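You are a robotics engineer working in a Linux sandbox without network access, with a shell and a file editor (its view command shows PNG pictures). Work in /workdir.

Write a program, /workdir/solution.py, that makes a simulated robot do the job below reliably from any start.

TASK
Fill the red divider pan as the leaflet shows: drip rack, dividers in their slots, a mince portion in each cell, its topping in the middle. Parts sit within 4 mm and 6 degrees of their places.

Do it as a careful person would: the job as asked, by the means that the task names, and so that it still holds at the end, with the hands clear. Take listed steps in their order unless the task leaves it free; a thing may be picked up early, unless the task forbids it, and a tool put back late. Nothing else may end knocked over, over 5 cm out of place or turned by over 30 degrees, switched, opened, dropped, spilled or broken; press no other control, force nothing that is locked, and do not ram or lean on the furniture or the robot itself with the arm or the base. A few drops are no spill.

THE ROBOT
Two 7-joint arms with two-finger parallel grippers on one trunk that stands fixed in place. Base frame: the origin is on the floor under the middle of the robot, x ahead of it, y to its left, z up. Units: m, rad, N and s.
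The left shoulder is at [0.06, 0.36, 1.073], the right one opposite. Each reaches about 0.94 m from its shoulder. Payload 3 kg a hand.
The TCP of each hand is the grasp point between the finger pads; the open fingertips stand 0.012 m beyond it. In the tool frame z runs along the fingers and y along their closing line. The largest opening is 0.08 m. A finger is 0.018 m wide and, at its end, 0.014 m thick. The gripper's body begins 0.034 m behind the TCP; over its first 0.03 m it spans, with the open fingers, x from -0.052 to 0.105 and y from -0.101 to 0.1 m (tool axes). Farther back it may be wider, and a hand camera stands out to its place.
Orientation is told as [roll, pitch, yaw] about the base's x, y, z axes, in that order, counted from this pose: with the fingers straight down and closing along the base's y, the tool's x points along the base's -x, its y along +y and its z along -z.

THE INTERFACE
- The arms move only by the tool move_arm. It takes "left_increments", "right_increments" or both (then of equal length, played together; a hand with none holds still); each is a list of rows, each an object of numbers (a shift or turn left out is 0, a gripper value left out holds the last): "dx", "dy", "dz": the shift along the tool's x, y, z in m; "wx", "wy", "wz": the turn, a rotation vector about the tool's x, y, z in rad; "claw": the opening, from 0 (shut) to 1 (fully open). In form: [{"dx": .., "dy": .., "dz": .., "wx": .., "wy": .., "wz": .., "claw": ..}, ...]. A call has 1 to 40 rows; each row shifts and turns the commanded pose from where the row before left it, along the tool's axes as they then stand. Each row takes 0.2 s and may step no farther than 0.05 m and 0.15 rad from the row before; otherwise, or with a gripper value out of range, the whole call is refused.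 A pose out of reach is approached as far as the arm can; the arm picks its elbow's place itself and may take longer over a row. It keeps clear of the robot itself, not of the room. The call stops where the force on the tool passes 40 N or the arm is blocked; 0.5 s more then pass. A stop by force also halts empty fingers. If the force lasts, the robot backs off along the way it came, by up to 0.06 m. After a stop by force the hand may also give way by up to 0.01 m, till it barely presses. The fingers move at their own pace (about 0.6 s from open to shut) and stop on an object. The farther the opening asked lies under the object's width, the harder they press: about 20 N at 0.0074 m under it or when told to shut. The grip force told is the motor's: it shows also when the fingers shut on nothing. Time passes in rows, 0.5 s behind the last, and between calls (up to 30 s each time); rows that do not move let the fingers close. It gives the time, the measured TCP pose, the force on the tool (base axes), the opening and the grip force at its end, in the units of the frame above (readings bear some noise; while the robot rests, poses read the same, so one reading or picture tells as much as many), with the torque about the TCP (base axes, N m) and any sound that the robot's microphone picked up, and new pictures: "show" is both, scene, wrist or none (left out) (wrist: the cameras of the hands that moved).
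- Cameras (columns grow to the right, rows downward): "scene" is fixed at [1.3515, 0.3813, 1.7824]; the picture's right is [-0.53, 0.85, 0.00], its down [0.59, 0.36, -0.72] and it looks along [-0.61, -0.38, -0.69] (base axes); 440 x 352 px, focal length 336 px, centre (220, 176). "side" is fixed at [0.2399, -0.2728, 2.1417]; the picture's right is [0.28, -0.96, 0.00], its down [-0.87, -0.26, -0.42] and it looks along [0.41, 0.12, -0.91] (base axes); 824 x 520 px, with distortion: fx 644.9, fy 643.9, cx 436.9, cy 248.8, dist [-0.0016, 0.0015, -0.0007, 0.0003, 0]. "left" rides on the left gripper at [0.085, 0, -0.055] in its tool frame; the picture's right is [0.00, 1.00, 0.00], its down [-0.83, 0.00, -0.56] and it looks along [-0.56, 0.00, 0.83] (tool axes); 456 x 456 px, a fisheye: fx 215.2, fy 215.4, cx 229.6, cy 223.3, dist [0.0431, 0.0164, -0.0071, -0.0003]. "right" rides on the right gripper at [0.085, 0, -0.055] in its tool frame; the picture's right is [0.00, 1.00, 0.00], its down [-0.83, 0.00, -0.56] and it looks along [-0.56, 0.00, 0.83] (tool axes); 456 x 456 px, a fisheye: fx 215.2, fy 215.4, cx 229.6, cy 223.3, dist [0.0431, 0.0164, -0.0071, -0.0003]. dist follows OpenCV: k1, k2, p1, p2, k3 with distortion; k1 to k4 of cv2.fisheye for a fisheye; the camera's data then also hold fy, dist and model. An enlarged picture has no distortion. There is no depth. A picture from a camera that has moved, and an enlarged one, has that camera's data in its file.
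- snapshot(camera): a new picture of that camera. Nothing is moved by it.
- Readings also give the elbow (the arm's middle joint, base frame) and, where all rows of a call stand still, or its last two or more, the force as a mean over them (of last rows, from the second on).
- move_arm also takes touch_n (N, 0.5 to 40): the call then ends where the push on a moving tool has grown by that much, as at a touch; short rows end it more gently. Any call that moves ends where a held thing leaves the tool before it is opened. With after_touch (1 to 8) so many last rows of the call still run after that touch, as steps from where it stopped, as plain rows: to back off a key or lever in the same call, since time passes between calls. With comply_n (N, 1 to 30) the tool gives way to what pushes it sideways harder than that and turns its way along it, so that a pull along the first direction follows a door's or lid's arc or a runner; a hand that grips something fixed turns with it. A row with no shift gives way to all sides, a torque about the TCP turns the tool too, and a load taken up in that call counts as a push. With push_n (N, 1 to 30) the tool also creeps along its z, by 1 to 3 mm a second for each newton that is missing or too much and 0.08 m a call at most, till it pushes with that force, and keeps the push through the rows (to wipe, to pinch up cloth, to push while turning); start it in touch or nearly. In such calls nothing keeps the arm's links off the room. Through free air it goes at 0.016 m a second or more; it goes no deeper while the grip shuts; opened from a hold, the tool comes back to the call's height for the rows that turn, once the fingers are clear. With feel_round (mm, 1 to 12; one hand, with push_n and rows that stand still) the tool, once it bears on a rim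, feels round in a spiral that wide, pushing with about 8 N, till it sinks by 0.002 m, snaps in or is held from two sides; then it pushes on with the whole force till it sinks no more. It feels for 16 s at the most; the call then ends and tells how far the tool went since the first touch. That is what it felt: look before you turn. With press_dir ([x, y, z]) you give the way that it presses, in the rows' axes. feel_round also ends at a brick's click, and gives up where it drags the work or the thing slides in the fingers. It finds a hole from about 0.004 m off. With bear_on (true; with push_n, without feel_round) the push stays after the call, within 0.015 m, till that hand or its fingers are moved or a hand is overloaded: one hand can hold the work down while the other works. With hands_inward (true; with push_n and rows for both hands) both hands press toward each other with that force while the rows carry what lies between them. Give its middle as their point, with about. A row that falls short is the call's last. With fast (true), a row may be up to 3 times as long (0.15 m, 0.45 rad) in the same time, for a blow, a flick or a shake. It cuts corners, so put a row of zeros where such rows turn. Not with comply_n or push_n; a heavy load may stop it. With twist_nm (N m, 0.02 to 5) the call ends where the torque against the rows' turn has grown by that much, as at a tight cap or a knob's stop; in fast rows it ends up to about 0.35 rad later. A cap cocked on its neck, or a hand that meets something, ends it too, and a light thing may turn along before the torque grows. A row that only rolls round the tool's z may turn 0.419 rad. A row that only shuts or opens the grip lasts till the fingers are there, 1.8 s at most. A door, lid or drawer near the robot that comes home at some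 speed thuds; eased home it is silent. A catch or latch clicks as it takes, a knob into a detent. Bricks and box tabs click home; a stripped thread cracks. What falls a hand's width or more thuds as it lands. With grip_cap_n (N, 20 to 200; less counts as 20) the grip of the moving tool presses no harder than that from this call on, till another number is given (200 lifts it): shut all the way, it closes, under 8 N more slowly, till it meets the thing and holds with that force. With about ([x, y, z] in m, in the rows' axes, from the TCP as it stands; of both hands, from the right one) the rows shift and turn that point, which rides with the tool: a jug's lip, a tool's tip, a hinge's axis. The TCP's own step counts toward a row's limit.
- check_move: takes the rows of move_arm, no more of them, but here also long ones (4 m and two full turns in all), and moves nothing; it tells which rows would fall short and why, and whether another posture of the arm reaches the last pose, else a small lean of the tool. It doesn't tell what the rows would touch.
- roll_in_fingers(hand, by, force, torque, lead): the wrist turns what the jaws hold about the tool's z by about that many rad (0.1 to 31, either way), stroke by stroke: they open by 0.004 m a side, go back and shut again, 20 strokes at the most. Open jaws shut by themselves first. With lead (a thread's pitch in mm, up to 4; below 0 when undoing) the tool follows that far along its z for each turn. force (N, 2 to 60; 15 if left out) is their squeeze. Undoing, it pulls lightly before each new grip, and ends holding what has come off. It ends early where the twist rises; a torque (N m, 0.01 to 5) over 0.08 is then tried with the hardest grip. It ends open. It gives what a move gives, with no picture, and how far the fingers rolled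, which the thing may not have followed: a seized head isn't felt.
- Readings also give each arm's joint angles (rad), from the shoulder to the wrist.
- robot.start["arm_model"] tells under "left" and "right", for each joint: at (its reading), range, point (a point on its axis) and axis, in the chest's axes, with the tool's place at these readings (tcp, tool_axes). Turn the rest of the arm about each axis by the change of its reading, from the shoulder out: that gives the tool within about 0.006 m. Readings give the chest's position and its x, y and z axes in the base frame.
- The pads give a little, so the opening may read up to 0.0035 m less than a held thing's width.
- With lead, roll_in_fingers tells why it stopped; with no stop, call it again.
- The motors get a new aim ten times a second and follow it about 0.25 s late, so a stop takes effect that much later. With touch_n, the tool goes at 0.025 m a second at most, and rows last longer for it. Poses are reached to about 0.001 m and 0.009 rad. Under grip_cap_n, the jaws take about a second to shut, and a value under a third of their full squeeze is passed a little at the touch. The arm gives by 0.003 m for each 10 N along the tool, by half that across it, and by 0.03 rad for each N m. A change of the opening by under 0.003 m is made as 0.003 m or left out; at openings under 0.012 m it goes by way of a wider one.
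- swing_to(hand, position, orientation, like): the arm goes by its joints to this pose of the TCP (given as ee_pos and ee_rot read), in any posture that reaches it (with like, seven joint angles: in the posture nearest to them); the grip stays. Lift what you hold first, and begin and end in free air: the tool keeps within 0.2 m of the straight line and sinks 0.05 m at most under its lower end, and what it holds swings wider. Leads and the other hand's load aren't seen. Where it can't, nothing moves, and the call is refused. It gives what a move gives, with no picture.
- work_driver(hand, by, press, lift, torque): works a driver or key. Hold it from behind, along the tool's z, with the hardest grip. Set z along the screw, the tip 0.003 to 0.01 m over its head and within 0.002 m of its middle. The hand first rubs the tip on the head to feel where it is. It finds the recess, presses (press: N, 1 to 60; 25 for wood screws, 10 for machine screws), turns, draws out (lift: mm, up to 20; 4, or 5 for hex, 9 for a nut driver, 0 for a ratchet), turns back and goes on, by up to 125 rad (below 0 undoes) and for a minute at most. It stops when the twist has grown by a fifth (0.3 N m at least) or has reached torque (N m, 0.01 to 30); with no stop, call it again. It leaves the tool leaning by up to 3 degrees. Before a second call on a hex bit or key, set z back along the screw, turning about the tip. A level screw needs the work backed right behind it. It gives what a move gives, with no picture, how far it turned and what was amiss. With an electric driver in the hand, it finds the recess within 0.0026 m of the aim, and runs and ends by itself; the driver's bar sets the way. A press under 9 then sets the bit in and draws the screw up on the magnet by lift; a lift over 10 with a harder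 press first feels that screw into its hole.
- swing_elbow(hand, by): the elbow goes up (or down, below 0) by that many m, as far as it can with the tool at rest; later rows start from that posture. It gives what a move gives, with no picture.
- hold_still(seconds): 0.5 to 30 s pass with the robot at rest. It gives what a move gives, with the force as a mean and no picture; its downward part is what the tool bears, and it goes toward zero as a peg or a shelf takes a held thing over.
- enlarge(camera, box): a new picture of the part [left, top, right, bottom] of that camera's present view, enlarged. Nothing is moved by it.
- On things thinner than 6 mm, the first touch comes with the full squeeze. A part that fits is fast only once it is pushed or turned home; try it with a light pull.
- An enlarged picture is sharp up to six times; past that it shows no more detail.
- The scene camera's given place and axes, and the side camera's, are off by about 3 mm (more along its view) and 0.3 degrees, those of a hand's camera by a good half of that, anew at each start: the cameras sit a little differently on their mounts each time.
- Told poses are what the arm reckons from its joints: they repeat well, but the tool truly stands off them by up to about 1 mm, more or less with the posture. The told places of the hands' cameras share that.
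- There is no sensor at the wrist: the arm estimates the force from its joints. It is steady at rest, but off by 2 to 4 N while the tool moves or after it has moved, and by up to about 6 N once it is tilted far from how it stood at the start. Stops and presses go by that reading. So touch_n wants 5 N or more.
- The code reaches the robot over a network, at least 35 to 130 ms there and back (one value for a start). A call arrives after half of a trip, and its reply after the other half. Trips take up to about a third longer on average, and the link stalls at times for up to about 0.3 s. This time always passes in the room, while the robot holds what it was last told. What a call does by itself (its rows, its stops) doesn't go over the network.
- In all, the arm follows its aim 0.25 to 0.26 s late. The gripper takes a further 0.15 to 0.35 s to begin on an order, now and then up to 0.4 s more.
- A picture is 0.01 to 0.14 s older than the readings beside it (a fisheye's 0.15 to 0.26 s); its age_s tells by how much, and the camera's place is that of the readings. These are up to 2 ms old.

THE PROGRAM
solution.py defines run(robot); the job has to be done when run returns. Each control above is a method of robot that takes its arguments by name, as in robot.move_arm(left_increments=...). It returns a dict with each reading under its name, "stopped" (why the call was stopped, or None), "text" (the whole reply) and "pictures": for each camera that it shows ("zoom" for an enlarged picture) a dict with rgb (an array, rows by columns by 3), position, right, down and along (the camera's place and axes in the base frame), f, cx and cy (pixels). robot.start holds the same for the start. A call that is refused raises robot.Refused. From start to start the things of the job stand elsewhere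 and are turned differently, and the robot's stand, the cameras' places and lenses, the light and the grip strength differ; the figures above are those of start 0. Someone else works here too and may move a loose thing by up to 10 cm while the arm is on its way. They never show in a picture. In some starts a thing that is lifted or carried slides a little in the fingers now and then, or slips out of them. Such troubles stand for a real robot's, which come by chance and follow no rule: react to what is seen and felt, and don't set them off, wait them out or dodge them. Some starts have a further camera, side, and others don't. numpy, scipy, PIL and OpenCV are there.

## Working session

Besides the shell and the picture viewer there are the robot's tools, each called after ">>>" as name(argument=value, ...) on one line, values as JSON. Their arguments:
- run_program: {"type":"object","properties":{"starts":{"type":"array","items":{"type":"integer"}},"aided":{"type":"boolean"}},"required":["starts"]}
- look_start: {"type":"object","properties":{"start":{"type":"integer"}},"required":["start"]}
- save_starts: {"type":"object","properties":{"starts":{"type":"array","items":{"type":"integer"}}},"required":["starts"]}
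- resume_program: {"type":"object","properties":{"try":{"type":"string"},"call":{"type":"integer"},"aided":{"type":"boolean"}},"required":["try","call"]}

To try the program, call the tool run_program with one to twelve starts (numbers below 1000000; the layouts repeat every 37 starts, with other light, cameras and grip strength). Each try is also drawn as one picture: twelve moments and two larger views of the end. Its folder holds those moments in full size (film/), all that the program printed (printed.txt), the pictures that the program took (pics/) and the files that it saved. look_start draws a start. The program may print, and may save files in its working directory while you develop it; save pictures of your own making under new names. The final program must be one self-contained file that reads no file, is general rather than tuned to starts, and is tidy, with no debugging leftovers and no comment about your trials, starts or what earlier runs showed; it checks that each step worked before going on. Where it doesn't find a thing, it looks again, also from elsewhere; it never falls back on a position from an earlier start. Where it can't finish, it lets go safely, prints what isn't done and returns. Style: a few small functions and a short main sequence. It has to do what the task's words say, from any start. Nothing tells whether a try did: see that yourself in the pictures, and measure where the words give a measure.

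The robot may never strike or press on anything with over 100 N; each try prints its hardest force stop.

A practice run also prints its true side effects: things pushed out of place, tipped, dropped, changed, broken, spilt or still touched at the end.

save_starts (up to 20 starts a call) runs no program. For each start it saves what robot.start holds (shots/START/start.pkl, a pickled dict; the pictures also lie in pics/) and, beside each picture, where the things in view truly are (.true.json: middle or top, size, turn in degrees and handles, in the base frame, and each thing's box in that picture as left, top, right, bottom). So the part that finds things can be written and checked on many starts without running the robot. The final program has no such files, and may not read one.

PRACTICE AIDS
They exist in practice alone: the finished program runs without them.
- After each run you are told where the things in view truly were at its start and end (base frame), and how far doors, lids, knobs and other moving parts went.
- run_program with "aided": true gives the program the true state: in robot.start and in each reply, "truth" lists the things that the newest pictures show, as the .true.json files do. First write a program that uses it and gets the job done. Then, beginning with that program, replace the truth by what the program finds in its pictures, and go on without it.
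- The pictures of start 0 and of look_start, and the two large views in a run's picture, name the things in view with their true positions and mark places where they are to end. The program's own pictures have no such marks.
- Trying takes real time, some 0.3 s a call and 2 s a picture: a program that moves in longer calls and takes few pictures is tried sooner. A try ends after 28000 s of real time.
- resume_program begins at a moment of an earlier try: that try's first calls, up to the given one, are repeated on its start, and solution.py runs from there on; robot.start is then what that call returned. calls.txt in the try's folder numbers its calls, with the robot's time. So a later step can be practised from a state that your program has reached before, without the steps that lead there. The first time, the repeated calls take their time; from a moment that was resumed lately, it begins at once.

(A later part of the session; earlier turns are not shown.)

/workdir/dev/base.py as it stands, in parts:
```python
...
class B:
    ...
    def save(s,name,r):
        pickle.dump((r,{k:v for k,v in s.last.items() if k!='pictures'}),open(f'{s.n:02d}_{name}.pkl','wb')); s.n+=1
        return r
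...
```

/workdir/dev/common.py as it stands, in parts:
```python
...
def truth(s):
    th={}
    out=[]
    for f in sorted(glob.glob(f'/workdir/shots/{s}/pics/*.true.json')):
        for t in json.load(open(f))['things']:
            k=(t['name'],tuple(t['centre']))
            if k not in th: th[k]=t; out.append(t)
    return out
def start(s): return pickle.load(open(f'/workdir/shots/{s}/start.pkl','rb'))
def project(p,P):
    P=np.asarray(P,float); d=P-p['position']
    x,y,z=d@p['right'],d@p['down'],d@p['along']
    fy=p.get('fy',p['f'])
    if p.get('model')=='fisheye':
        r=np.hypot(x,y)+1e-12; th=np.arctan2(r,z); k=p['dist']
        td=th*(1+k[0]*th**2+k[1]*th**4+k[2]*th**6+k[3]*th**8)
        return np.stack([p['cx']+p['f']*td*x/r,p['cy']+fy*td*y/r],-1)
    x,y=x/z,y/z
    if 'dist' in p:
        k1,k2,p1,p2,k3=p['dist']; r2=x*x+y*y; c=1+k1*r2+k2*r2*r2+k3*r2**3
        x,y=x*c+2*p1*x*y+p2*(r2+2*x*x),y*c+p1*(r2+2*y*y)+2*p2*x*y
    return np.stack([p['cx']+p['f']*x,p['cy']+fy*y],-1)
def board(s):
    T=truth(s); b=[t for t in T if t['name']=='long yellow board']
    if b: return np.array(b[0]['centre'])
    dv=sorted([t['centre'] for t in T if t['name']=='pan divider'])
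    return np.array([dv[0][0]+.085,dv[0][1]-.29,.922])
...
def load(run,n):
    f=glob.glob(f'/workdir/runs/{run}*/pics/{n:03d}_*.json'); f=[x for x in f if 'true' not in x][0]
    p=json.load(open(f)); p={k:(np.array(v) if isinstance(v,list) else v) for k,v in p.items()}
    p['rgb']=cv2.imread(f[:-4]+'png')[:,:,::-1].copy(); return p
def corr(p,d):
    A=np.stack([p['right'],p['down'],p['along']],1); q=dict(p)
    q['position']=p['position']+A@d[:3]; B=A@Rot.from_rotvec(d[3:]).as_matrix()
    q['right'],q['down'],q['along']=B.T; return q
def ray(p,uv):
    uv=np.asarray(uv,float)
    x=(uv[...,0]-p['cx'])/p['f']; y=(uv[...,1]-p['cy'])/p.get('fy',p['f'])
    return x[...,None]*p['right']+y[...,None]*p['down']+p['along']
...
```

View /workdir/out/a.png

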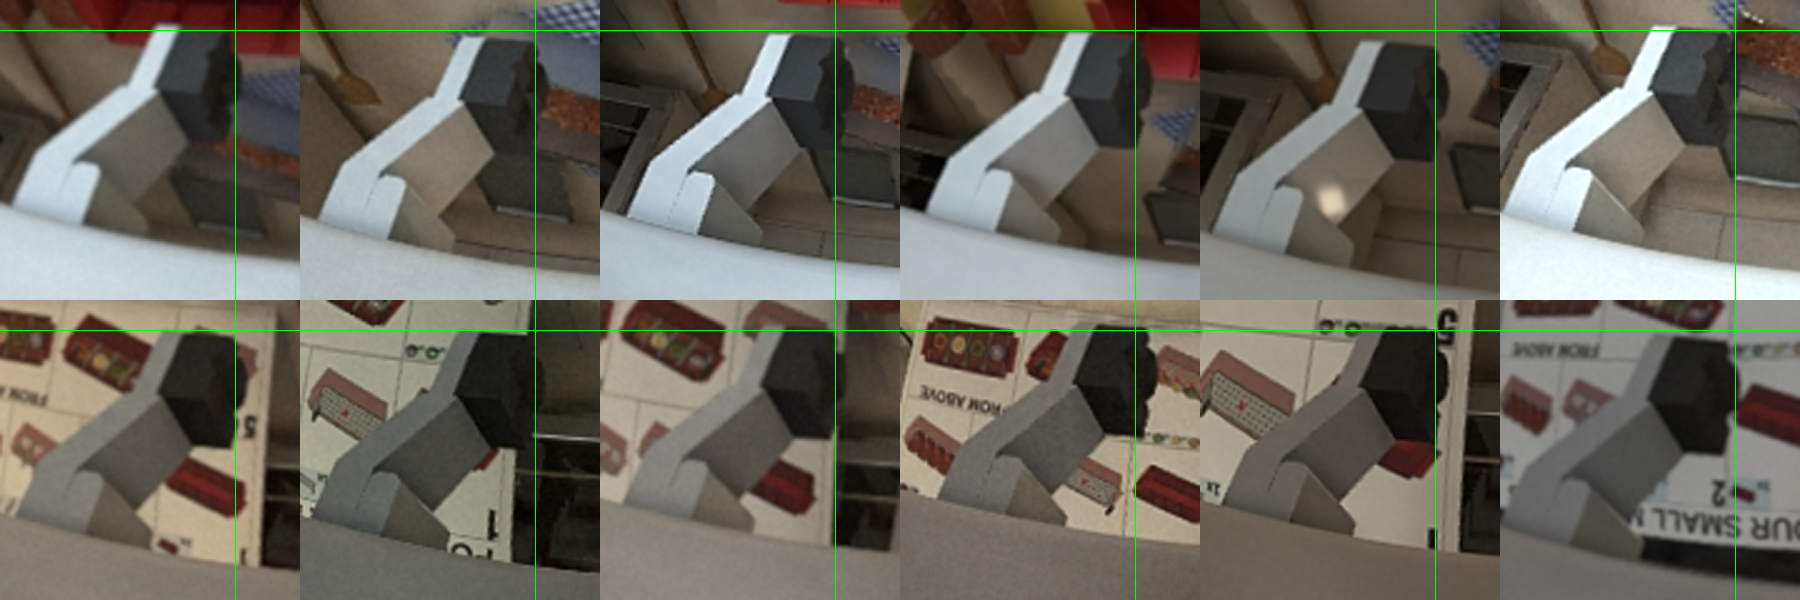

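View /workdir/out/b.png

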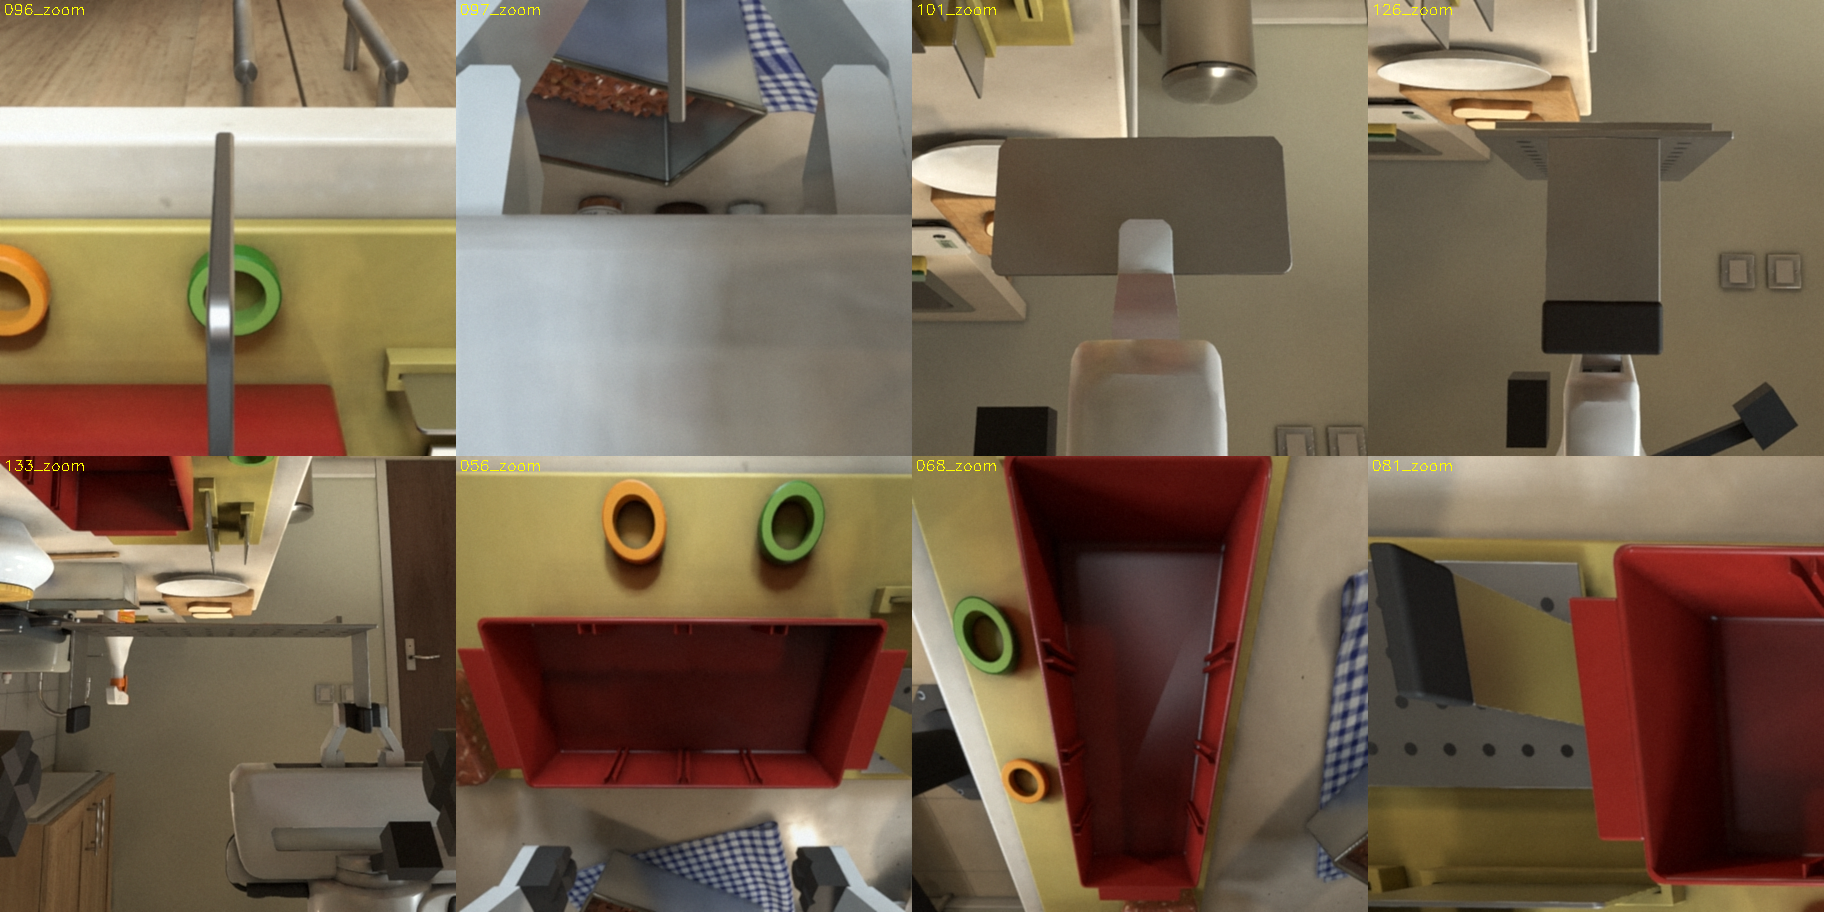

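```bash
cd /workdir; cat > dev/cal.py <<'E'
import sys; sys.path.insert(0,'/workdir/dev')
from common import *
np.set_printoptions(suppress=True,precision=2,linewidth=150)
V={n:load('007',n) for n in (5,6,7,27,31,35,38,42,46,50)}
def blobs(p):
    g=cv2.cvtColor(p['rgb'],cv2.COLOR_RGB2GRAY).astype(np.float32)
    k=int(p['f']*.012/.25)|1
    cl=cv2.morphologyEx(cv2.GaussianBlur(g,(0,0),1),cv2.MORPH_CLOSE,cv2.getStructuringElement(cv2.MORPH_ELLIPSE,(k,k)))
    r=1-g/cl
    n,l,st,c=cv2.connectedComponentsWithStats((r>.3).astype(np.uint8))
    return np.array([c[i] for i in range(1,n) if st[i,4]>10 and st[i,4]>.6*st[i,2]*st[i,3] and .5<st[i,2]/st[i,3]<2])
B={n:blobs(p) for n,p in V.items()}
I,J=np.meshgrid(np.arange(4)-1.5,np.arange(12)-5.5)
def grid(x): 
    c,s=np.cos(x[3]),np.sin(x[3]); a,b=I.ravel()*x[4],J.ravel()*x[5]
    return np.stack([x[0]+c*a-s*b,x[1]+s*a+c*b,x[2]+0*a],1)
for off in (0,.5):
  x=np.r_[.7645,.409,.929,0,.02,.0175,np.zeros(6)]
  for it in range(3):
    M={}
    for n,p in V.items():
        q=project(corr(p,x[6:12]),grid(x)); D=np.linalg.norm(q[:,None]-B[n][None],axis=2); j=D.argmin(1); ok=D.min(1)<p['f']*(.02 if it<2 else .01)
        M[n]=(np.where(ok)[0],B[n][j[ok]])
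    def res(x): return np.concatenate([((project(corr(V[n],x[6:12]),grid(x)[i])-b-off)/V[n]['f']*400).ravel() for n,(i,b) in M.items()]+[x[6:9]*500,x[9:12]*500])
    s=least_squares(res,x,x_scale='jac'); x=s.x
  print(off,np.std(res(x)),x[:6]*1e3,(x[6:12]*1e3))
  for n,(i,b) in M.items():
    r=project(corr(V[n],x[6:12]),grid(x)[i])-b-off; print(n,len(i),round(V[n]['f']),r.mean(0).round(2),r.std(0).round(2))
np.save('/workdir/dev/d007.npy',x[6:12])
E
python3 dev/cal.py
```

```text
0 0.1889052773050941 [764.01 408.55 930.88  -2.98  19.97  17.44] [ 1.15  0.66 -0.79 -1.67  1.31  0.76]
5 21 1111 [ 0.11 -0.25] [0.67 0.08]
6 21 1111 [ 0.03 -0.23] [0.69 0.09]
7 21 1111 [-0.01 -0.19] [0.68 0.07]
27 48 357 [0.13 0.1 ] [0.11 0.11]
31 48 313 [ 0.12 -0.14] [0.1  0.11]
35 48 310 [0.03 0.17] [0.14 0.12]
38 37 270 [-0.01  0.02] [0.1  0.08]
42 48 307 [-0.14  0.01] [0.11 0.09]
46 48 378 [-0.  0.] [0.11 0.11]
50 48 304 [-0.08 -0.03] [0.12 0.11]
0.5 0.18538041561880617 [763.97 408.56 931.16  -1.6   19.95  17.42] [ 1.15  0.75 -0.56 -0.1   0.31 -0.72]
5 21 1111 [ 0.21 -0.04] [0.7  0.11]
6 21 1111 [ 0.13 -0.01] [0.72 0.12]
7 21 1111 [0.09 0.03] [0.71 0.11]
27 48 357 [0.1  0.12] [0.1  0.11]
31 48 313 [ 0.06 -0.2 ] [0.1  0.11]
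35 48 310 [0.02 0.17] [0.13 0.13]
38 37 270 [-0.01  0.  ] [0.1  0.08]
42 48 307 [-0.1 -0. ] [0.1  0.09]
46 48 378 [-0.09  0.03] [0.09 0.12]
50 48 304 [-0.03 -0.09] [0.12 0.13]
```

```bash
cd /workdir; cat > dev/meas.py <<'E'
import sys; sys.path.insert(0,'/workdir/dev')
from common import *
from scipy.ndimage import map_coordinates
np.set_printoptions(suppress=True,precision=2,linewidth=170)
d=np.load('/workdir/dev/d007.npy')
def feat(p,k):
    l=np.log(cv2.GaussianBlur(p['rgb'].astype(np.float32),(0,0),.6)+8)
    return {'a':np.clip(l[...,0]-l[...,1],.3,1.1),'L':np.exp(l).mean(2)/100}[k]
def edge(p,F,A,B,span):
    t=np.linspace(0,1,15)[:,None]; P=A+(B-A)*t; q=project(p,P)-.5; tg=project(p,P+(B-A)*1e-3)-.5-q; n=tg[:,::-1]*[1,-1]; n/=np.linalg.norm(n,axis=1)[:,None]
    K=span*p['f']/((A-p['position'])@p['along']); s=np.arange(-K,K,.25); X=q[:,None]+n[:,None]*s[None,:,None]
    ok=((X>2)&(X<453)).all((1,2))
    if ok.sum()<6: return None
    pr=map_coordinates(F,[X[ok][...,1],X[ok][...,0]],order=1); g=np.abs(pr[:,4:]-pr[:,:-4]); j=g.argmax(1)
    good=g.max(1)>.12
    if good.sum()<6: return None
    return t[ok][good],(q[ok]+n[ok]*s[j+2][:,None])[good],n[ok][good]
def fit(views,k,lines,x0,names,span=.003):
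    V=[corr(load('007',n),d) for n in views]; F=[feat(p,k) for p in V]; x=np.array(x0,float)
    def W(x): 
        c,s=np.cos(x[2]/1e3),np.sin(x[2]/1e3); R=np.array([[c,-s,0],[s,c,0],[0,0,1]])
        return [((np.array(A)@R.T+[x[0],x[1],922])/1e3,(np.array(B)@R.T+[x[0],x[1],922])/1e3,ok) for A,B,ok in lines(*x[3:])]
    for it in range(3):
        M=[(p,i,e) for p,f in zip(V,F) for i,(A,B,ok) in enumerate(W(x)) if ok(p['position']*1e3-[x[0],x[1],922]) for e in [edge(p,f,A,B,span if it<2 else span/2)] if e]
        def res(x):
            L=W(x); return np.concatenate([((project(p,L[i][0]+(L[i][1]-L[i][0])*t)-.5-q)*n).sum(1)/p['f']*200 for p,i,(t,q,n) in M]+[(x-x0)*.02])
        x=least_squares(res,x,loss='cauchy',f_scale=.2).x
    print(dict(zip(['x','y','yaw']+names,x.round(2).tolist())),len(M),np.median(np.abs(res(x))))
    return x
def pan(w,l,h,tl,tw,th):
    o=[]
    for s in (1,-1):
        o+=[([s*w,-100,h],[s*w,100,h],lambda c,s=s:c[0]*s<45),([-30,s*tl,th],[30,s*tl,th],lambda c,s=s:c[1]*s<120)]
        for r in (1,-1): o+=[([r*42,s*l,h],[r*49,s*l,h],lambda c,s=s:c[1]*s<100),([r*tw,s*119,th],[r*tw,s*128,th],lambda c,r=r:c[0]*r<35)]
    return o
pv=[56,57,58,62,63,64,68,69,70,74,75,76,80,81,82]
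fit(pv,'a',pan,[739,133.5,0,56,116,62,132,40,61],'w l h tl tw th'.split())
def rack(w,l,h):
    return [([s*w,-100,h],[s*w,100,h],lambda c,s=s:c[0]*s<45) for s in(1,-1)]+[([r*25,s*l,h],[r*43,s*l,h],lambda c,s=s:c[1]*s<100) for s in(1,-1) for r in(1,-1)]
fit([5,27,31,35,38,42,46,50],'L',rack,[764,408.5,0,46.5,110,9],'w l h'.split())
def grips(w,lo,li,h):
    return [([-15,s*lo,h],[15,s*lo,h],lambda c,s=s:c[1]*s<100) for s in(1,-1)]+[([-15,s*li,64],[15,s*li,64],lambda c,s=s:c[1]*s<80) for s in(1,-1)]
fit([27,31,35,38,42,46,50],'L',grips,[764,408.5,0,20,112,104,83.5],'w lo li h'.split())
def plane(p,O,ax,val,*uv):
    r=ray(p,np.array(uv)+.5); X=p['position']+r*((O[ax]+val/1e3-p['position'][ax])/r[:,ax])[:,None]; print(((X-O)*1e3).round(1).tolist())
print('div/finger'); p=load('007',101); O=np.array([.55,.2,1.15])
plane(p,O,1,0,(88,140),(371,140),(80,266),(380,264),(230,137),(230,274),(97,137),(362,137),(86,148),(372,148))
plane(p,O,1,-15,(207,235),(261,235),(234,219),(234,273))
plane(p,O,1,-95,(160,350),(310,350),(230,340),(157,440),(315,440))
print('rack end'); p=load('007',126); O=np.array([.55,.35,1.15])
plane(p,O,1,-218,(108,130),(365,132),(365,137),(127,123),(343,124),(180,200),(292,200),(175,301),(294,353))
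print('gripper'); p=load('005',73); O=np.array([.55,.22,1.15]); k=1824/1725
c=lambda *uv:[(u*k-912,v*k-1368) for u,v in uv]
plane(p,O,1,-10,*c((992,1490),(1030,1550),(1206,1512),(1240,1491),(1263,1527),(1232,1551),(1130,1565)))
plane(p,O,1,-90,*c((1043,1480),(1121,1480),(1043,1630),(1121,1630),(1080,1677)))
plane(p,O,1,0,*c((1008,1600),(1156,1600),(1030,1570)))
p=load('005',75); c=lambda *uv:[(u*k-1368,v*k-1368) for u,v in uv]
plane(p,O,1,0,*c((1340,1490),(1684,1490),(1360,1469),(1345,1590),(1666,1620),(1402,1467),(1422,1393),(1447,1393),(1420,1421),(1402,1450)))
plane(p,O,1,-100,*c((1483,1512),(1537,1512)))
p=load('005',76); c=lambda *uv:[(u*k,v*k-1824) for u,v in uv]
plane(p,O,1,-9,*c((40,1864),(55,1864),(92,1864),(92,1921),(55,1921),(38,1921),(0,1985),(55,1980),(55,2016),(348,1864),(385,1864),(401,1864),(403,1921),(431,1975)))
E
python3 dev/meas.py
python3 - <<'E'
import sys; sys.path.insert(0,'/workdir/dev')
from common import *
np.set_printoptions(suppress=True,precision=2,linewidth=170)
S={}
for s in range(40):
    d=start(s); T=truth(s); b=board(s)
    for h in ('left','right'):
        p=d['pictures'][h]; l=np.log(p['rgb'].astype(np.float32)+8); F=np.dstack([l[...,0]-l[...,1],l[...,2]-l[...,1],l.mean(2)])
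        def samp(P):
            q=project(p,P).astype(int); ok=(q[:,1]<270)&(np.hypot(q[:,0]-229,q[:,1]-223)<190)
            return F[q[ok,1],q[ok,0]] if ok.sum()>len(q)*.2 else None
        g=np.random.rand(3000,3)*2-1
        v=samp(b+g*[.11,.42,0]); v=v[(v[:,1]<-.45)&(v[:,0]<.4)]; ref=np.median(v,0); S.setdefault('board abs',[]).append(ref)
        a=np.linspace(0,6.28,30); ring=np.c_[np.cos(a),np.sin(a),0*a]
        v=samp(b+g*[.01,.4,0]+[-.13,0,-.012]); 
        if v is not None: S.setdefault('counter',[]).append(np.median(v,0)-ref)
        for t in T:
            c=np.array(t['centre']); n=t['name']
            if t['tilt']>5: continue
            for nm,P in {'mince portion':[(n,c+g[:200]*[.015,.015,0]+[0,0,.02])],'red divider pan':[(n,c+g[:200]*[.04,.04,0]+[0,0,.03])],'onion slice':[(n,c+ring*.012+[0,0,.005])],'boiled egg slice':[('white',c+ring*.015+[0,0,.005]),('yolk',c+ring*.004+[0,0,.005])],'green pepper ring':[(n,c+ring*.016+[0,0,.005])],'orange pepper ring':[(n,c+ring*.016+[0,0,.005])],'drip rack':[(n,c+g[:200]*[.03,.06,0]-[0,0,.033])]}.get(n,[]):
                v=samp(P)
                if v is not None: S.setdefault(nm,[]).append(np.median(v,0)-ref)
for k,v in S.items(): print(f'{k:20s}',len(v),*np.percentile(v,[3,50,97],axis=0).T)
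E
```

```text
{'x': 739.19, 'y': 133.55, 'yaw': -1.38, 'w': 55.4, 'l': 115.75, 'h': 60.4, 'tl': 131.95, 'tw': 39.41, 'th': 60.2} 85 0.21640244562001615
{'x': 763.85, 'y': 410.58, 'yaw': -2.22, 'w': 46.87, 'l': 113.16, 'h': 7.9} 22 0.10656391487396871
{'x': 761.36, 'y': 407.62, 'yaw': -1.05, 'w': 20.0, 'lo': 111.78, 'li': 106.2, 'h': 83.36} 9 0.09758380013047155
div/finger
[[54.0, 0.0, -46.9], [-50.7, 0.0, -46.5], [53.6, 0.0, -1.6], [-50.4, 0.0, -2.0], [1.4, 0.0, -47.9], [1.6, 0.0, 1.2], [50.7, 0.0, -48.0], [-47.4, 0.0, -47.7], [54.5, 0.0, -43.9], [-50.8, 0.0, -43.5]]
[[9.3, -15.0, -8.9], [-8.8, -15.0, -8.8], [0.2, -15.0, -14.2], [0.3, -15.0, 3.5]]
[[18.2, -95.0, 34.9], [-16.9, -95.0, 34.9], [1.8, -95.0, 32.7], [18.3, -95.0, 53.7], [-17.2, -95.0, 53.8]]
rack end
[[45.6, -218.0, -72.2], [-46.6, -218.0, -72.1], [-46.6, -218.0, -70.3], [38.9, -218.0, -74.7], [-38.8, -218.0, -74.9], [19.4, -218.0, -47.4], [-20.3, -218.0, -47.7], [20.5, -218.0, -12.5], [-20.8, -218.0, 4.7]]
gripper
[[53.1, -10.0, 45.4], [30.4, -10.0, 80.4], [-73.5, -10.0, 58.4], [-93.8, -10.0, 46.1], [-107.0, -10.0, 67.2], [-88.5, -10.0, 81.1], [-28.3, -10.0, 89.2]]
[[18.1, -90.0, 34.4], [-17.8, -90.0, 34.4], [17.8, -90.0, 101.8], [-17.5, -90.0, 101.8], [1.1, -90.0, 122.5]]
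[[44.3, 0.0, 111.8], [-44.7, 0.0, 112.0], [31.2, 0.0, 94.1]]
[[104.9, 0.0, 46.2], [-104.3, 0.0, 46.4], [92.9, 0.0, 33.5], [100.7, 0.0, 105.8], [-92.0, 0.0, 123.8], [67.4, 0.0, 32.3], [55.7, 0.0, -12.9], [40.3, 0.0, -12.9], [56.7, 0.0, 4.3], [67.5, 0.0, 22.0]]
[[13.4, -100.0, 47.8], [-10.5, -100.0, 47.8]]
[[54.5, -9.0, -13.1], [50.0, -9.0, -13.1], [38.9, -9.0, -13.1], [38.8, -9.0, 4.0], [49.9, -9.0, 4.0], [55.0, -9.0, 4.0], [66.1, -9.0, 23.1], [49.7, -9.0, 21.6], [49.6, -9.0, 32.3], [-38.0, -9.0, -13.1], [-49.2, -9.0, -13.1], [-54.0, -9.0, -13.1], [-54.4, -9.0, 4.0], [-62.6, -9.0, 20.2]]
board abs            80 [0.1  0.14 0.2 ] [-0.62 -0.57 -0.52] [4.24 4.52 4.82]
counter              80 [-0.12 -0.1  -0.06] [0.42 0.47 0.5 ] [0.35 0.57 0.74]
red divider pan      67 [0.95 1.1  1.26] [0.33 0.39 0.43] [-1.42 -1.12 -0.73]
drip rack            42 [-0.1  -0.07 -0.03] [0.4  0.45 0.48] [-0.35  0.22  0.79]
mince portion        206 [0.27 0.38 0.44] [0.18 0.23 0.32] [-0.81 -0.58 -0.05]
green pepper ring    55 [-0.4  -0.34 -0.16] [-0.16 -0.1  -0.  ] [-0.48 -0.01  0.29]
orange pepper ring   56 [0.17 0.24 0.34] [-0.33 -0.23 -0.04] [-0.45  0.01  0.43]
onion slice          51 [-0.08 -0.01  0.02] [0.51 0.54 0.62] [0.02 0.3  0.89]
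white                25 [-0.1  -0.07 -0.01] [0.27 0.39 0.43] [0.05 0.3  0.64]
yolk                 25 [0.07 0.14 0.16] [-0.59 -0.53 -0.11] [-0.36 -0.16  0.23]
```

```bash
cd /workdir; ls; ls dev runs out | head -100; cat dev/common.py dev/base.py dev/mont.py
```

```text
dev
out
pics
runs
shots
solution.py
start0
dev:
base.py
cal.py
common.py
d005.npy
d007.npy
meas.py
mont.py
reach.py

out:
a.png
b.png
lay.png
leaf.png
m0.png
m1.png
m2.png
m3.png

runs:
002_start1
004_start0
005_start0
006_start0
007_start0
import json,glob,pickle,numpy as np,cv2
def truth(s):
    th={}
    out=[]
    for f in sorted(glob.glob(f'/workdir/shots/{s}/pics/*.true.json')):
        for t in json.load(open(f))['things']:
            k=(t['name'],tuple(t['centre']))
            if k not in th: th[k]=t; out.append(t)
    return out
def start(s): return pickle.load(open(f'/workdir/shots/{s}/start.pkl','rb'))
def project(p,P):
    P=np.asarray(P,float); d=P-p['position']
    x,y,z=d@p['right'],d@p['down'],d@p['along']
    fy=p.get('fy',p['f'])
    if p.get('model')=='fisheye':
        r=np.hypot(x,y)+1e-12; th=np.arctan2(r,z); k=p['dist']
        td=th*(1+k[0]*th**2+k[1]*th**4+k[2]*th**6+k[3]*th**8)
        return np.stack([p['cx']+p['f']*td*x/r,p['cy']+fy*td*y/r],-1)
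    x,y=x/z,y/z
    if 'dist' in p:
        k1,k2,p1,p2,k3=p['dist']; r2=x*x+y*y; c=1+k1*r2+k2*r2*r2+k3*r2**3
        x,y=x*c+2*p1*x*y+p2*(r2+2*x*x),y*c+p1*(r2+2*y*y)+2*p2*x*y
    return np.stack([p['cx']+p['f']*x,p['cy']+fy*y],-1)
def board(s):
    T=truth(s); b=[t for t in T if t['name']=='long yellow board']
    if b: return np.array(b[0]['centre'])
    dv=sorted([t['centre'] for t in T if t['name']=='pan divider'])
    return np.array([dv[0][0]+.085,dv[0][1]-.29,.922])
from scipy.spatial.transform import Rotation as Rot
from scipy.optimize import least_squares
def load(run,n):
    f=glob.glob(f'/workdir/runs/{run}*/pics/{n:03d}_*.json'); f=[x for x in f if 'true' not in x][0]
    p=json.load(open(f)); p={k:(np.array(v) if isinstance(v,list) else v) for k,v in p.items()}
    p['rgb']=cv2.imread(f[:-4]+'png')[:,:,::-1].copy(); return p
def corr(p,d):
    A=np.stack([p['right'],p['down'],p['along']],1); q=dict(p)
    q['position']=p['position']+A@d[:3]; B=A@Rot.from_rotvec(d[3:]).as_matrix()
    q['right'],q['down'],q['along']=B.T; return q
def ray(p,uv):
    uv=np.asarray(uv,float)
    x=(uv[...,0]-p['cx'])/p['f']; y=(uv[...,1]-p['cy'])/p.get('fy',p['f'])
    return x[...,None]*p['right']+y[...,None]*p['down']+p['along']
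def onz(p,uv,z):
    r=ray(p,uv); return p['position']+r*((z-p['position'][2])/r[...,2])[...,None]
def tri(*obs):
    A=np.zeros((3,3));b=np.zeros(3)
    for p,uv in obs:
        r=ray(p,uv); r/=np.linalg.norm(r); M=np.eye(3)-np.outer(r,r); A+=M; b+=M@p['position']
    X=np.linalg.solve(A,b); return X,[np.round(project(p,X)-uv,1) for p,uv in obs]
import pickle, time
import numpy as np, cv2
from scipy.spatial.transform import Rotation as Rot
DOWN=np.diag([-1.,1,-1])
def pose(p,yaw=0,pitch=0,roll=0):
    T=np.eye(4); T[:3,:3]=Rot.from_euler('z',yaw).as_matrix()@Rot.from_euler('xy',[roll,pitch]).as_matrix()@DOWN; T[:3,3]=p; return T
def read(r,h):
    T=np.eye(4); T[:3,:3]=Rot.from_euler('xyz',r[h+'_ee_rot']).as_matrix()@DOWN; T[:3,3]=r[h+'_ee_pos']; return T
def rows(A,B,step=.04,turn=.12,claw=None):
    rv=Rot.from_matrix(A[:3,:3].T@B[:3,:3]).as_rotvec(); d=B[:3,3]-A[:3,3]
    n=max(1,int(np.ceil(max(np.linalg.norm(d)/step,np.linalg.norm(rv)/turn))))
    out=[]
    for i in range(n):
        R=A[:3,:3]@Rot.from_rotvec(rv*i/n).as_matrix()
        s=R.T@d/n
        r=dict(zip(('dx','dy','dz','wx','wy','wz'),map(float,[*s,*(rv/n)])))
        if claw is not None: r['claw']=claw
        out.append(r)
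    return out
class B:
    def __init__(s,robot): s.r=robot; s.last=robot.start; s.n=0; s.log=[]
    def go(s,h,T,claw=None,step=.04,**k):
        R=rows(read(s.last,h),T,step,claw=claw)
        while R:
            s.last=s.r.move_arm(**{h+'_increments':R[:40]},**k); R=R[40:]
        M=read(s.last,h)
        print('go',h,T[:3,3].round(4),'err',((M[:3,3]-T[:3,3])*1e3).round(1),(Rot.from_matrix(M[:3,:3]@T[:3,:3].T).as_rotvec()*1e3).round(0),s.last['stopped'],'t',s.last['time_s'],'F',s.last[h+'_wrist_force'],'gap',s.last[h+'_finger_gap'],s.last[h+'_grasp_force'])
        return s.last
    def claw(s,h,w,**k):
        s.last=s.r.move_arm(**{h+'_increments':[{'claw':w/.08}]},**k)
        print('claw',h,w,'gap',s.last[h+'_finger_gap'],s.last[h+'_grasp_force'],s.last['stopped'],s.last['time_s'])
        return s.last
    def save(s,name,r):
        pickle.dump((r,{k:v for k,v in s.last.items() if k!='pictures'}),open(f'{s.n:02d}_{name}.pkl','wb')); s.n+=1
        return r
    def snap(s,c,name=''): return s.save(name+c,s.r.snapshot(camera=c))
    def zoom(s,c,box,name=''): return s.save(name+'z'+c,s.r.enlarge(camera=c,box=[int(b) for b in box]))
    def at(s,c,P,half,name=''):
        T=read(s.last,c); C=T[:3,3]+T[:3,:3]@[.085,0,-.055]
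        A=T[:3,:3]@np.array([[0,1,0],[-.8277,0,-.5611],[-.5611,0,.8277]]).T
        x,y,z=(np.array(P)-C)@A; r=np.hypot(x,y)+1e-9; th=np.arctan2(r,z); td=th*(1+.0431*th**2+.0164*th**4-.0071*th**6)
        u,v=229.6+215.2*td*x/r,223.3+215.4*td*y/r
        return s.zoom(c,[max(0,u-half),max(0,v-half),min(455,u+half),min(455,v+half)],name)
    def still(s,h,n=2,**k):
        s.last=s.r.move_arm(**{h+'_increments':[{}]*n},**k); return s.last
    def tr(s,r,*names):
        for t in r['truth']['things'] if isinstance(r['truth'],dict) else r['truth']:
            if any(n in t['name'] for n in names): print('   T',t['name'],t['centre'],t['yaw'],t['tilt'],t['foot_top_z'])
import sys,cv2,numpy as np
out,cols,sc=sys.argv[1],int(sys.argv[2]),float(sys.argv[3])
ims=[]
for f in sys.argv[4:]:
    im=cv2.imread(f); n=int(456*sc); k=n/max(im.shape[:2]); im=cv2.resize(im,None,fx=k,fy=k,interpolation=cv2.INTER_CUBIC if k>1 else cv2.INTER_AREA)
    c=np.zeros((n,n,3),np.uint8); c[:im.shape[0],:im.shape[1]]=im[:n,:n]
    cv2.putText(c,f.split('/')[-1][:-4],(3,14),0,.5,(0,255,255),1); ims.append(c)
while len(ims)%cols: ims.append(np.zeros_like(ims[0]))
cv2.imwrite(out,np.vstack([np.hstack(ims[i:i+cols]) for i in range(0,len(ims),cols)]))
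```

```bash
cd /workdir; ls shots/0 shots/0/pics; cat shots/0/pics/*scene*.true.json | head -c 5000; cat dev/reach.py | head -80
```

```text
shots/0:
pics
start.pkl

shots/0/pics:
000_left.json
000_left.png
000_left.true.json
000_right.json
000_right.png
000_right.true.json
000_scene.json
000_scene.png
000_scene.true.json
000_side.json
000_side.png
000_side.true.json
{"time_s": 0.0, "things": [{"name": "red divider pan", "centre": [0.74, 0.135, 0.953], "size": [0.264, 0.112, 0.062], "yaw": -90.0, "tilt": 0, "foot_top_z": [0.922, 0.984], "box": [213, 194, 303, 261]}, {"name": "drip rack", "centre": [0.765, 0.41, 0.964], "size": [0.224, 0.093, 0.084], "yaw": -90.0, "tilt": 0, "foot_top_z": [0.922, 1.006], "box": [296, 240, 392, 313]}, {"name": "pan divider", "centre": [0.673, 0.465, 0.946], "size": [0.104, 0.002, 0.049], "yaw": -90.0, "tilt": 0, "foot_top_z": [0.922, 0.971], "box": [350, 247, 391, 271]}, {"name": "pan divider", "centre": [0.673, 0.33, 0.946], "size": [0.104, 0.002, 0.049], "yaw": -90.0, "tilt": 0, "foot_top_z": [0.922, 0.971], "box": [307, 227, 343, 250]}, {"name": "pan divider", "centre": [0.63, 0.4, 0.946], "size": [0.104, 0.002, 0.049], "yaw": -90.0, "tilt": 0, "foot_top_z": [0.922, 0.971], "box": [333, 227, 371, 250]}, {"name": "mince portion", "centre": [0.765, -0.052, 0.943], "size": [0.047, 0.09, 0.042], "yaw": -88.0, "tilt": 0, "foot_top_z": [0.922, 0.964], "box": [189, 195, 214, 224]}, {"name": "onion slice", "centre": [0.685, -0.214, 0.927], "size": [0.04, 0.04, 0.011], "yaw": -7.0, "tilt": 0, "foot_top_z": [0.922, 0.933], "box": [172, 175, 183, 184]}, {"name": "mince portion", "centre": [0.765, -0.128, 0.943], "size": [0.047, 0.09, 0.042], "yaw": -93.0, "tilt": 0, "foot_top_z": [0.922, 0.964], "box": [170, 187, 196, 214]}, {"name": "green pepper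 ring", "centre": [0.632, 0.203, 0.927], "size": [0.04, 0.038, 0.011], "yaw": 77.0, "tilt": 0, "foot_top_z": [0.922, 0.933], "box": [283, 211, 296, 221]}, {"name": "mince portion", "centre": [0.647, -0.112, 0.943], "size": [0.047, 0.09, 0.042], "yaw": 96.0, "tilt": 0, "foot_top_z": [0.922, 0.964], "box": [196, 169, 217, 194]}, {"name": "boiled egg slice", "centre": [0.627, -0.318, 0.924], "size": [0.04, 0.04, 0.011], "yaw": -17.0, "tilt": 27, "foot_top_z": [0.908, 0.941], "box": [160, 158, 170, 166]}, {"name": "mince portion", "centre": [0.765, -0.28, 0.943], "size": [0.047, 0.09, 0.042], "yaw": -91.0, "tilt": 0, "foot_top_z": [0.922, 0.964], "box": [136, 171, 161, 196]}, {"name": "orange pepper ring", "centre": [0.632, 0.104, 0.927], "size": [0.04, 0.038, 0.011], "yaw": 108.0, "tilt": 0, "foot_top_z": [0.922, 0.933], "box": [256, 200, 268, 208]}, {"name": "long yellow board", "centre": [0.715, 0.11, 0.922], "size": [0.84, 0.22, 0.024], "yaw": -90.0, "tilt": 0, "foot_top_z": [0.91, 0.934], "box": [132, 160, 395, 322]}]}import sys; sys.path.insert(0,'/workdir/dev')
from common import *
S={'L':np.array([.06,.36,1.073]),'R':np.array([.06,-.36,1.073])}
def span(h,p,z):
    d=p-.207*z-S[h]; a=d@z; r=np.linalg.norm(d-a*z)-.088; return np.hypot(a,r)
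def need(h,p,along,up=np.array([0,0,1.]),lim=.71):
    best=9
    for l in range(0,55,5):
        for s in (1,-1):
            z=-up*np.cos(np.radians(l))+s*along*np.sin(np.radians(l))
            v=max(span(h,p,z),span(h,p+[0,0,.05],z)); best=min(best,v)
            if v<lim: return f'{l:2d}'
    return f'[{best:.3f}]'
for s in range(37):
    T=truth(s); b=board(s); o=f'{s:2d} '
    pan=[t for t in T if 'red' in t['name']][0]; a=np.radians(pan['yaw']); u=np.array([np.cos(a),np.sin(a),0]); v=np.array([-u[1],u[0],0])
    if u[0]-u[1]<0: u=-u
    c=np.array([*pan['centre'][:2],.99])
    for h in 'LR': o+=f' cells{h} '+' '.join(need(h,c+u*k*.056,v) for k in(-1.5,-.5,.5,1.5))
    o+=' | mince'
    for t in T:
        if 'mince' in t['name']:
            a=np.radians(t['yaw']); v=np.array([-np.sin(a),np.cos(a),0]); p=np.array(t['centre'])+[0,0,.021]
            e=np.array(t['centre'][:2])-b[:2]; out=np.array([np.sign(e[0]),0,0]) if abs(e[0])-.11>abs(e[1])-.42 else np.array([0,np.sign(e[1]),0])
            R=Rot.from_rotvec(np.cross([0,0,1],out)*np.radians(t['tilt'])).as_matrix()
            o+=' '+need('L',p,R@v,R[:,2]).replace('[','(')[:6]+'/'+need('R',p,R@v,R[:,2])
    import re
    print(re.sub(r'\(0\.7[4-9]\d|\(0\.[89]\d\d|\[0\.7[4-9]\d\]|\[0\.[89]\d\d\]','--',o))
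```

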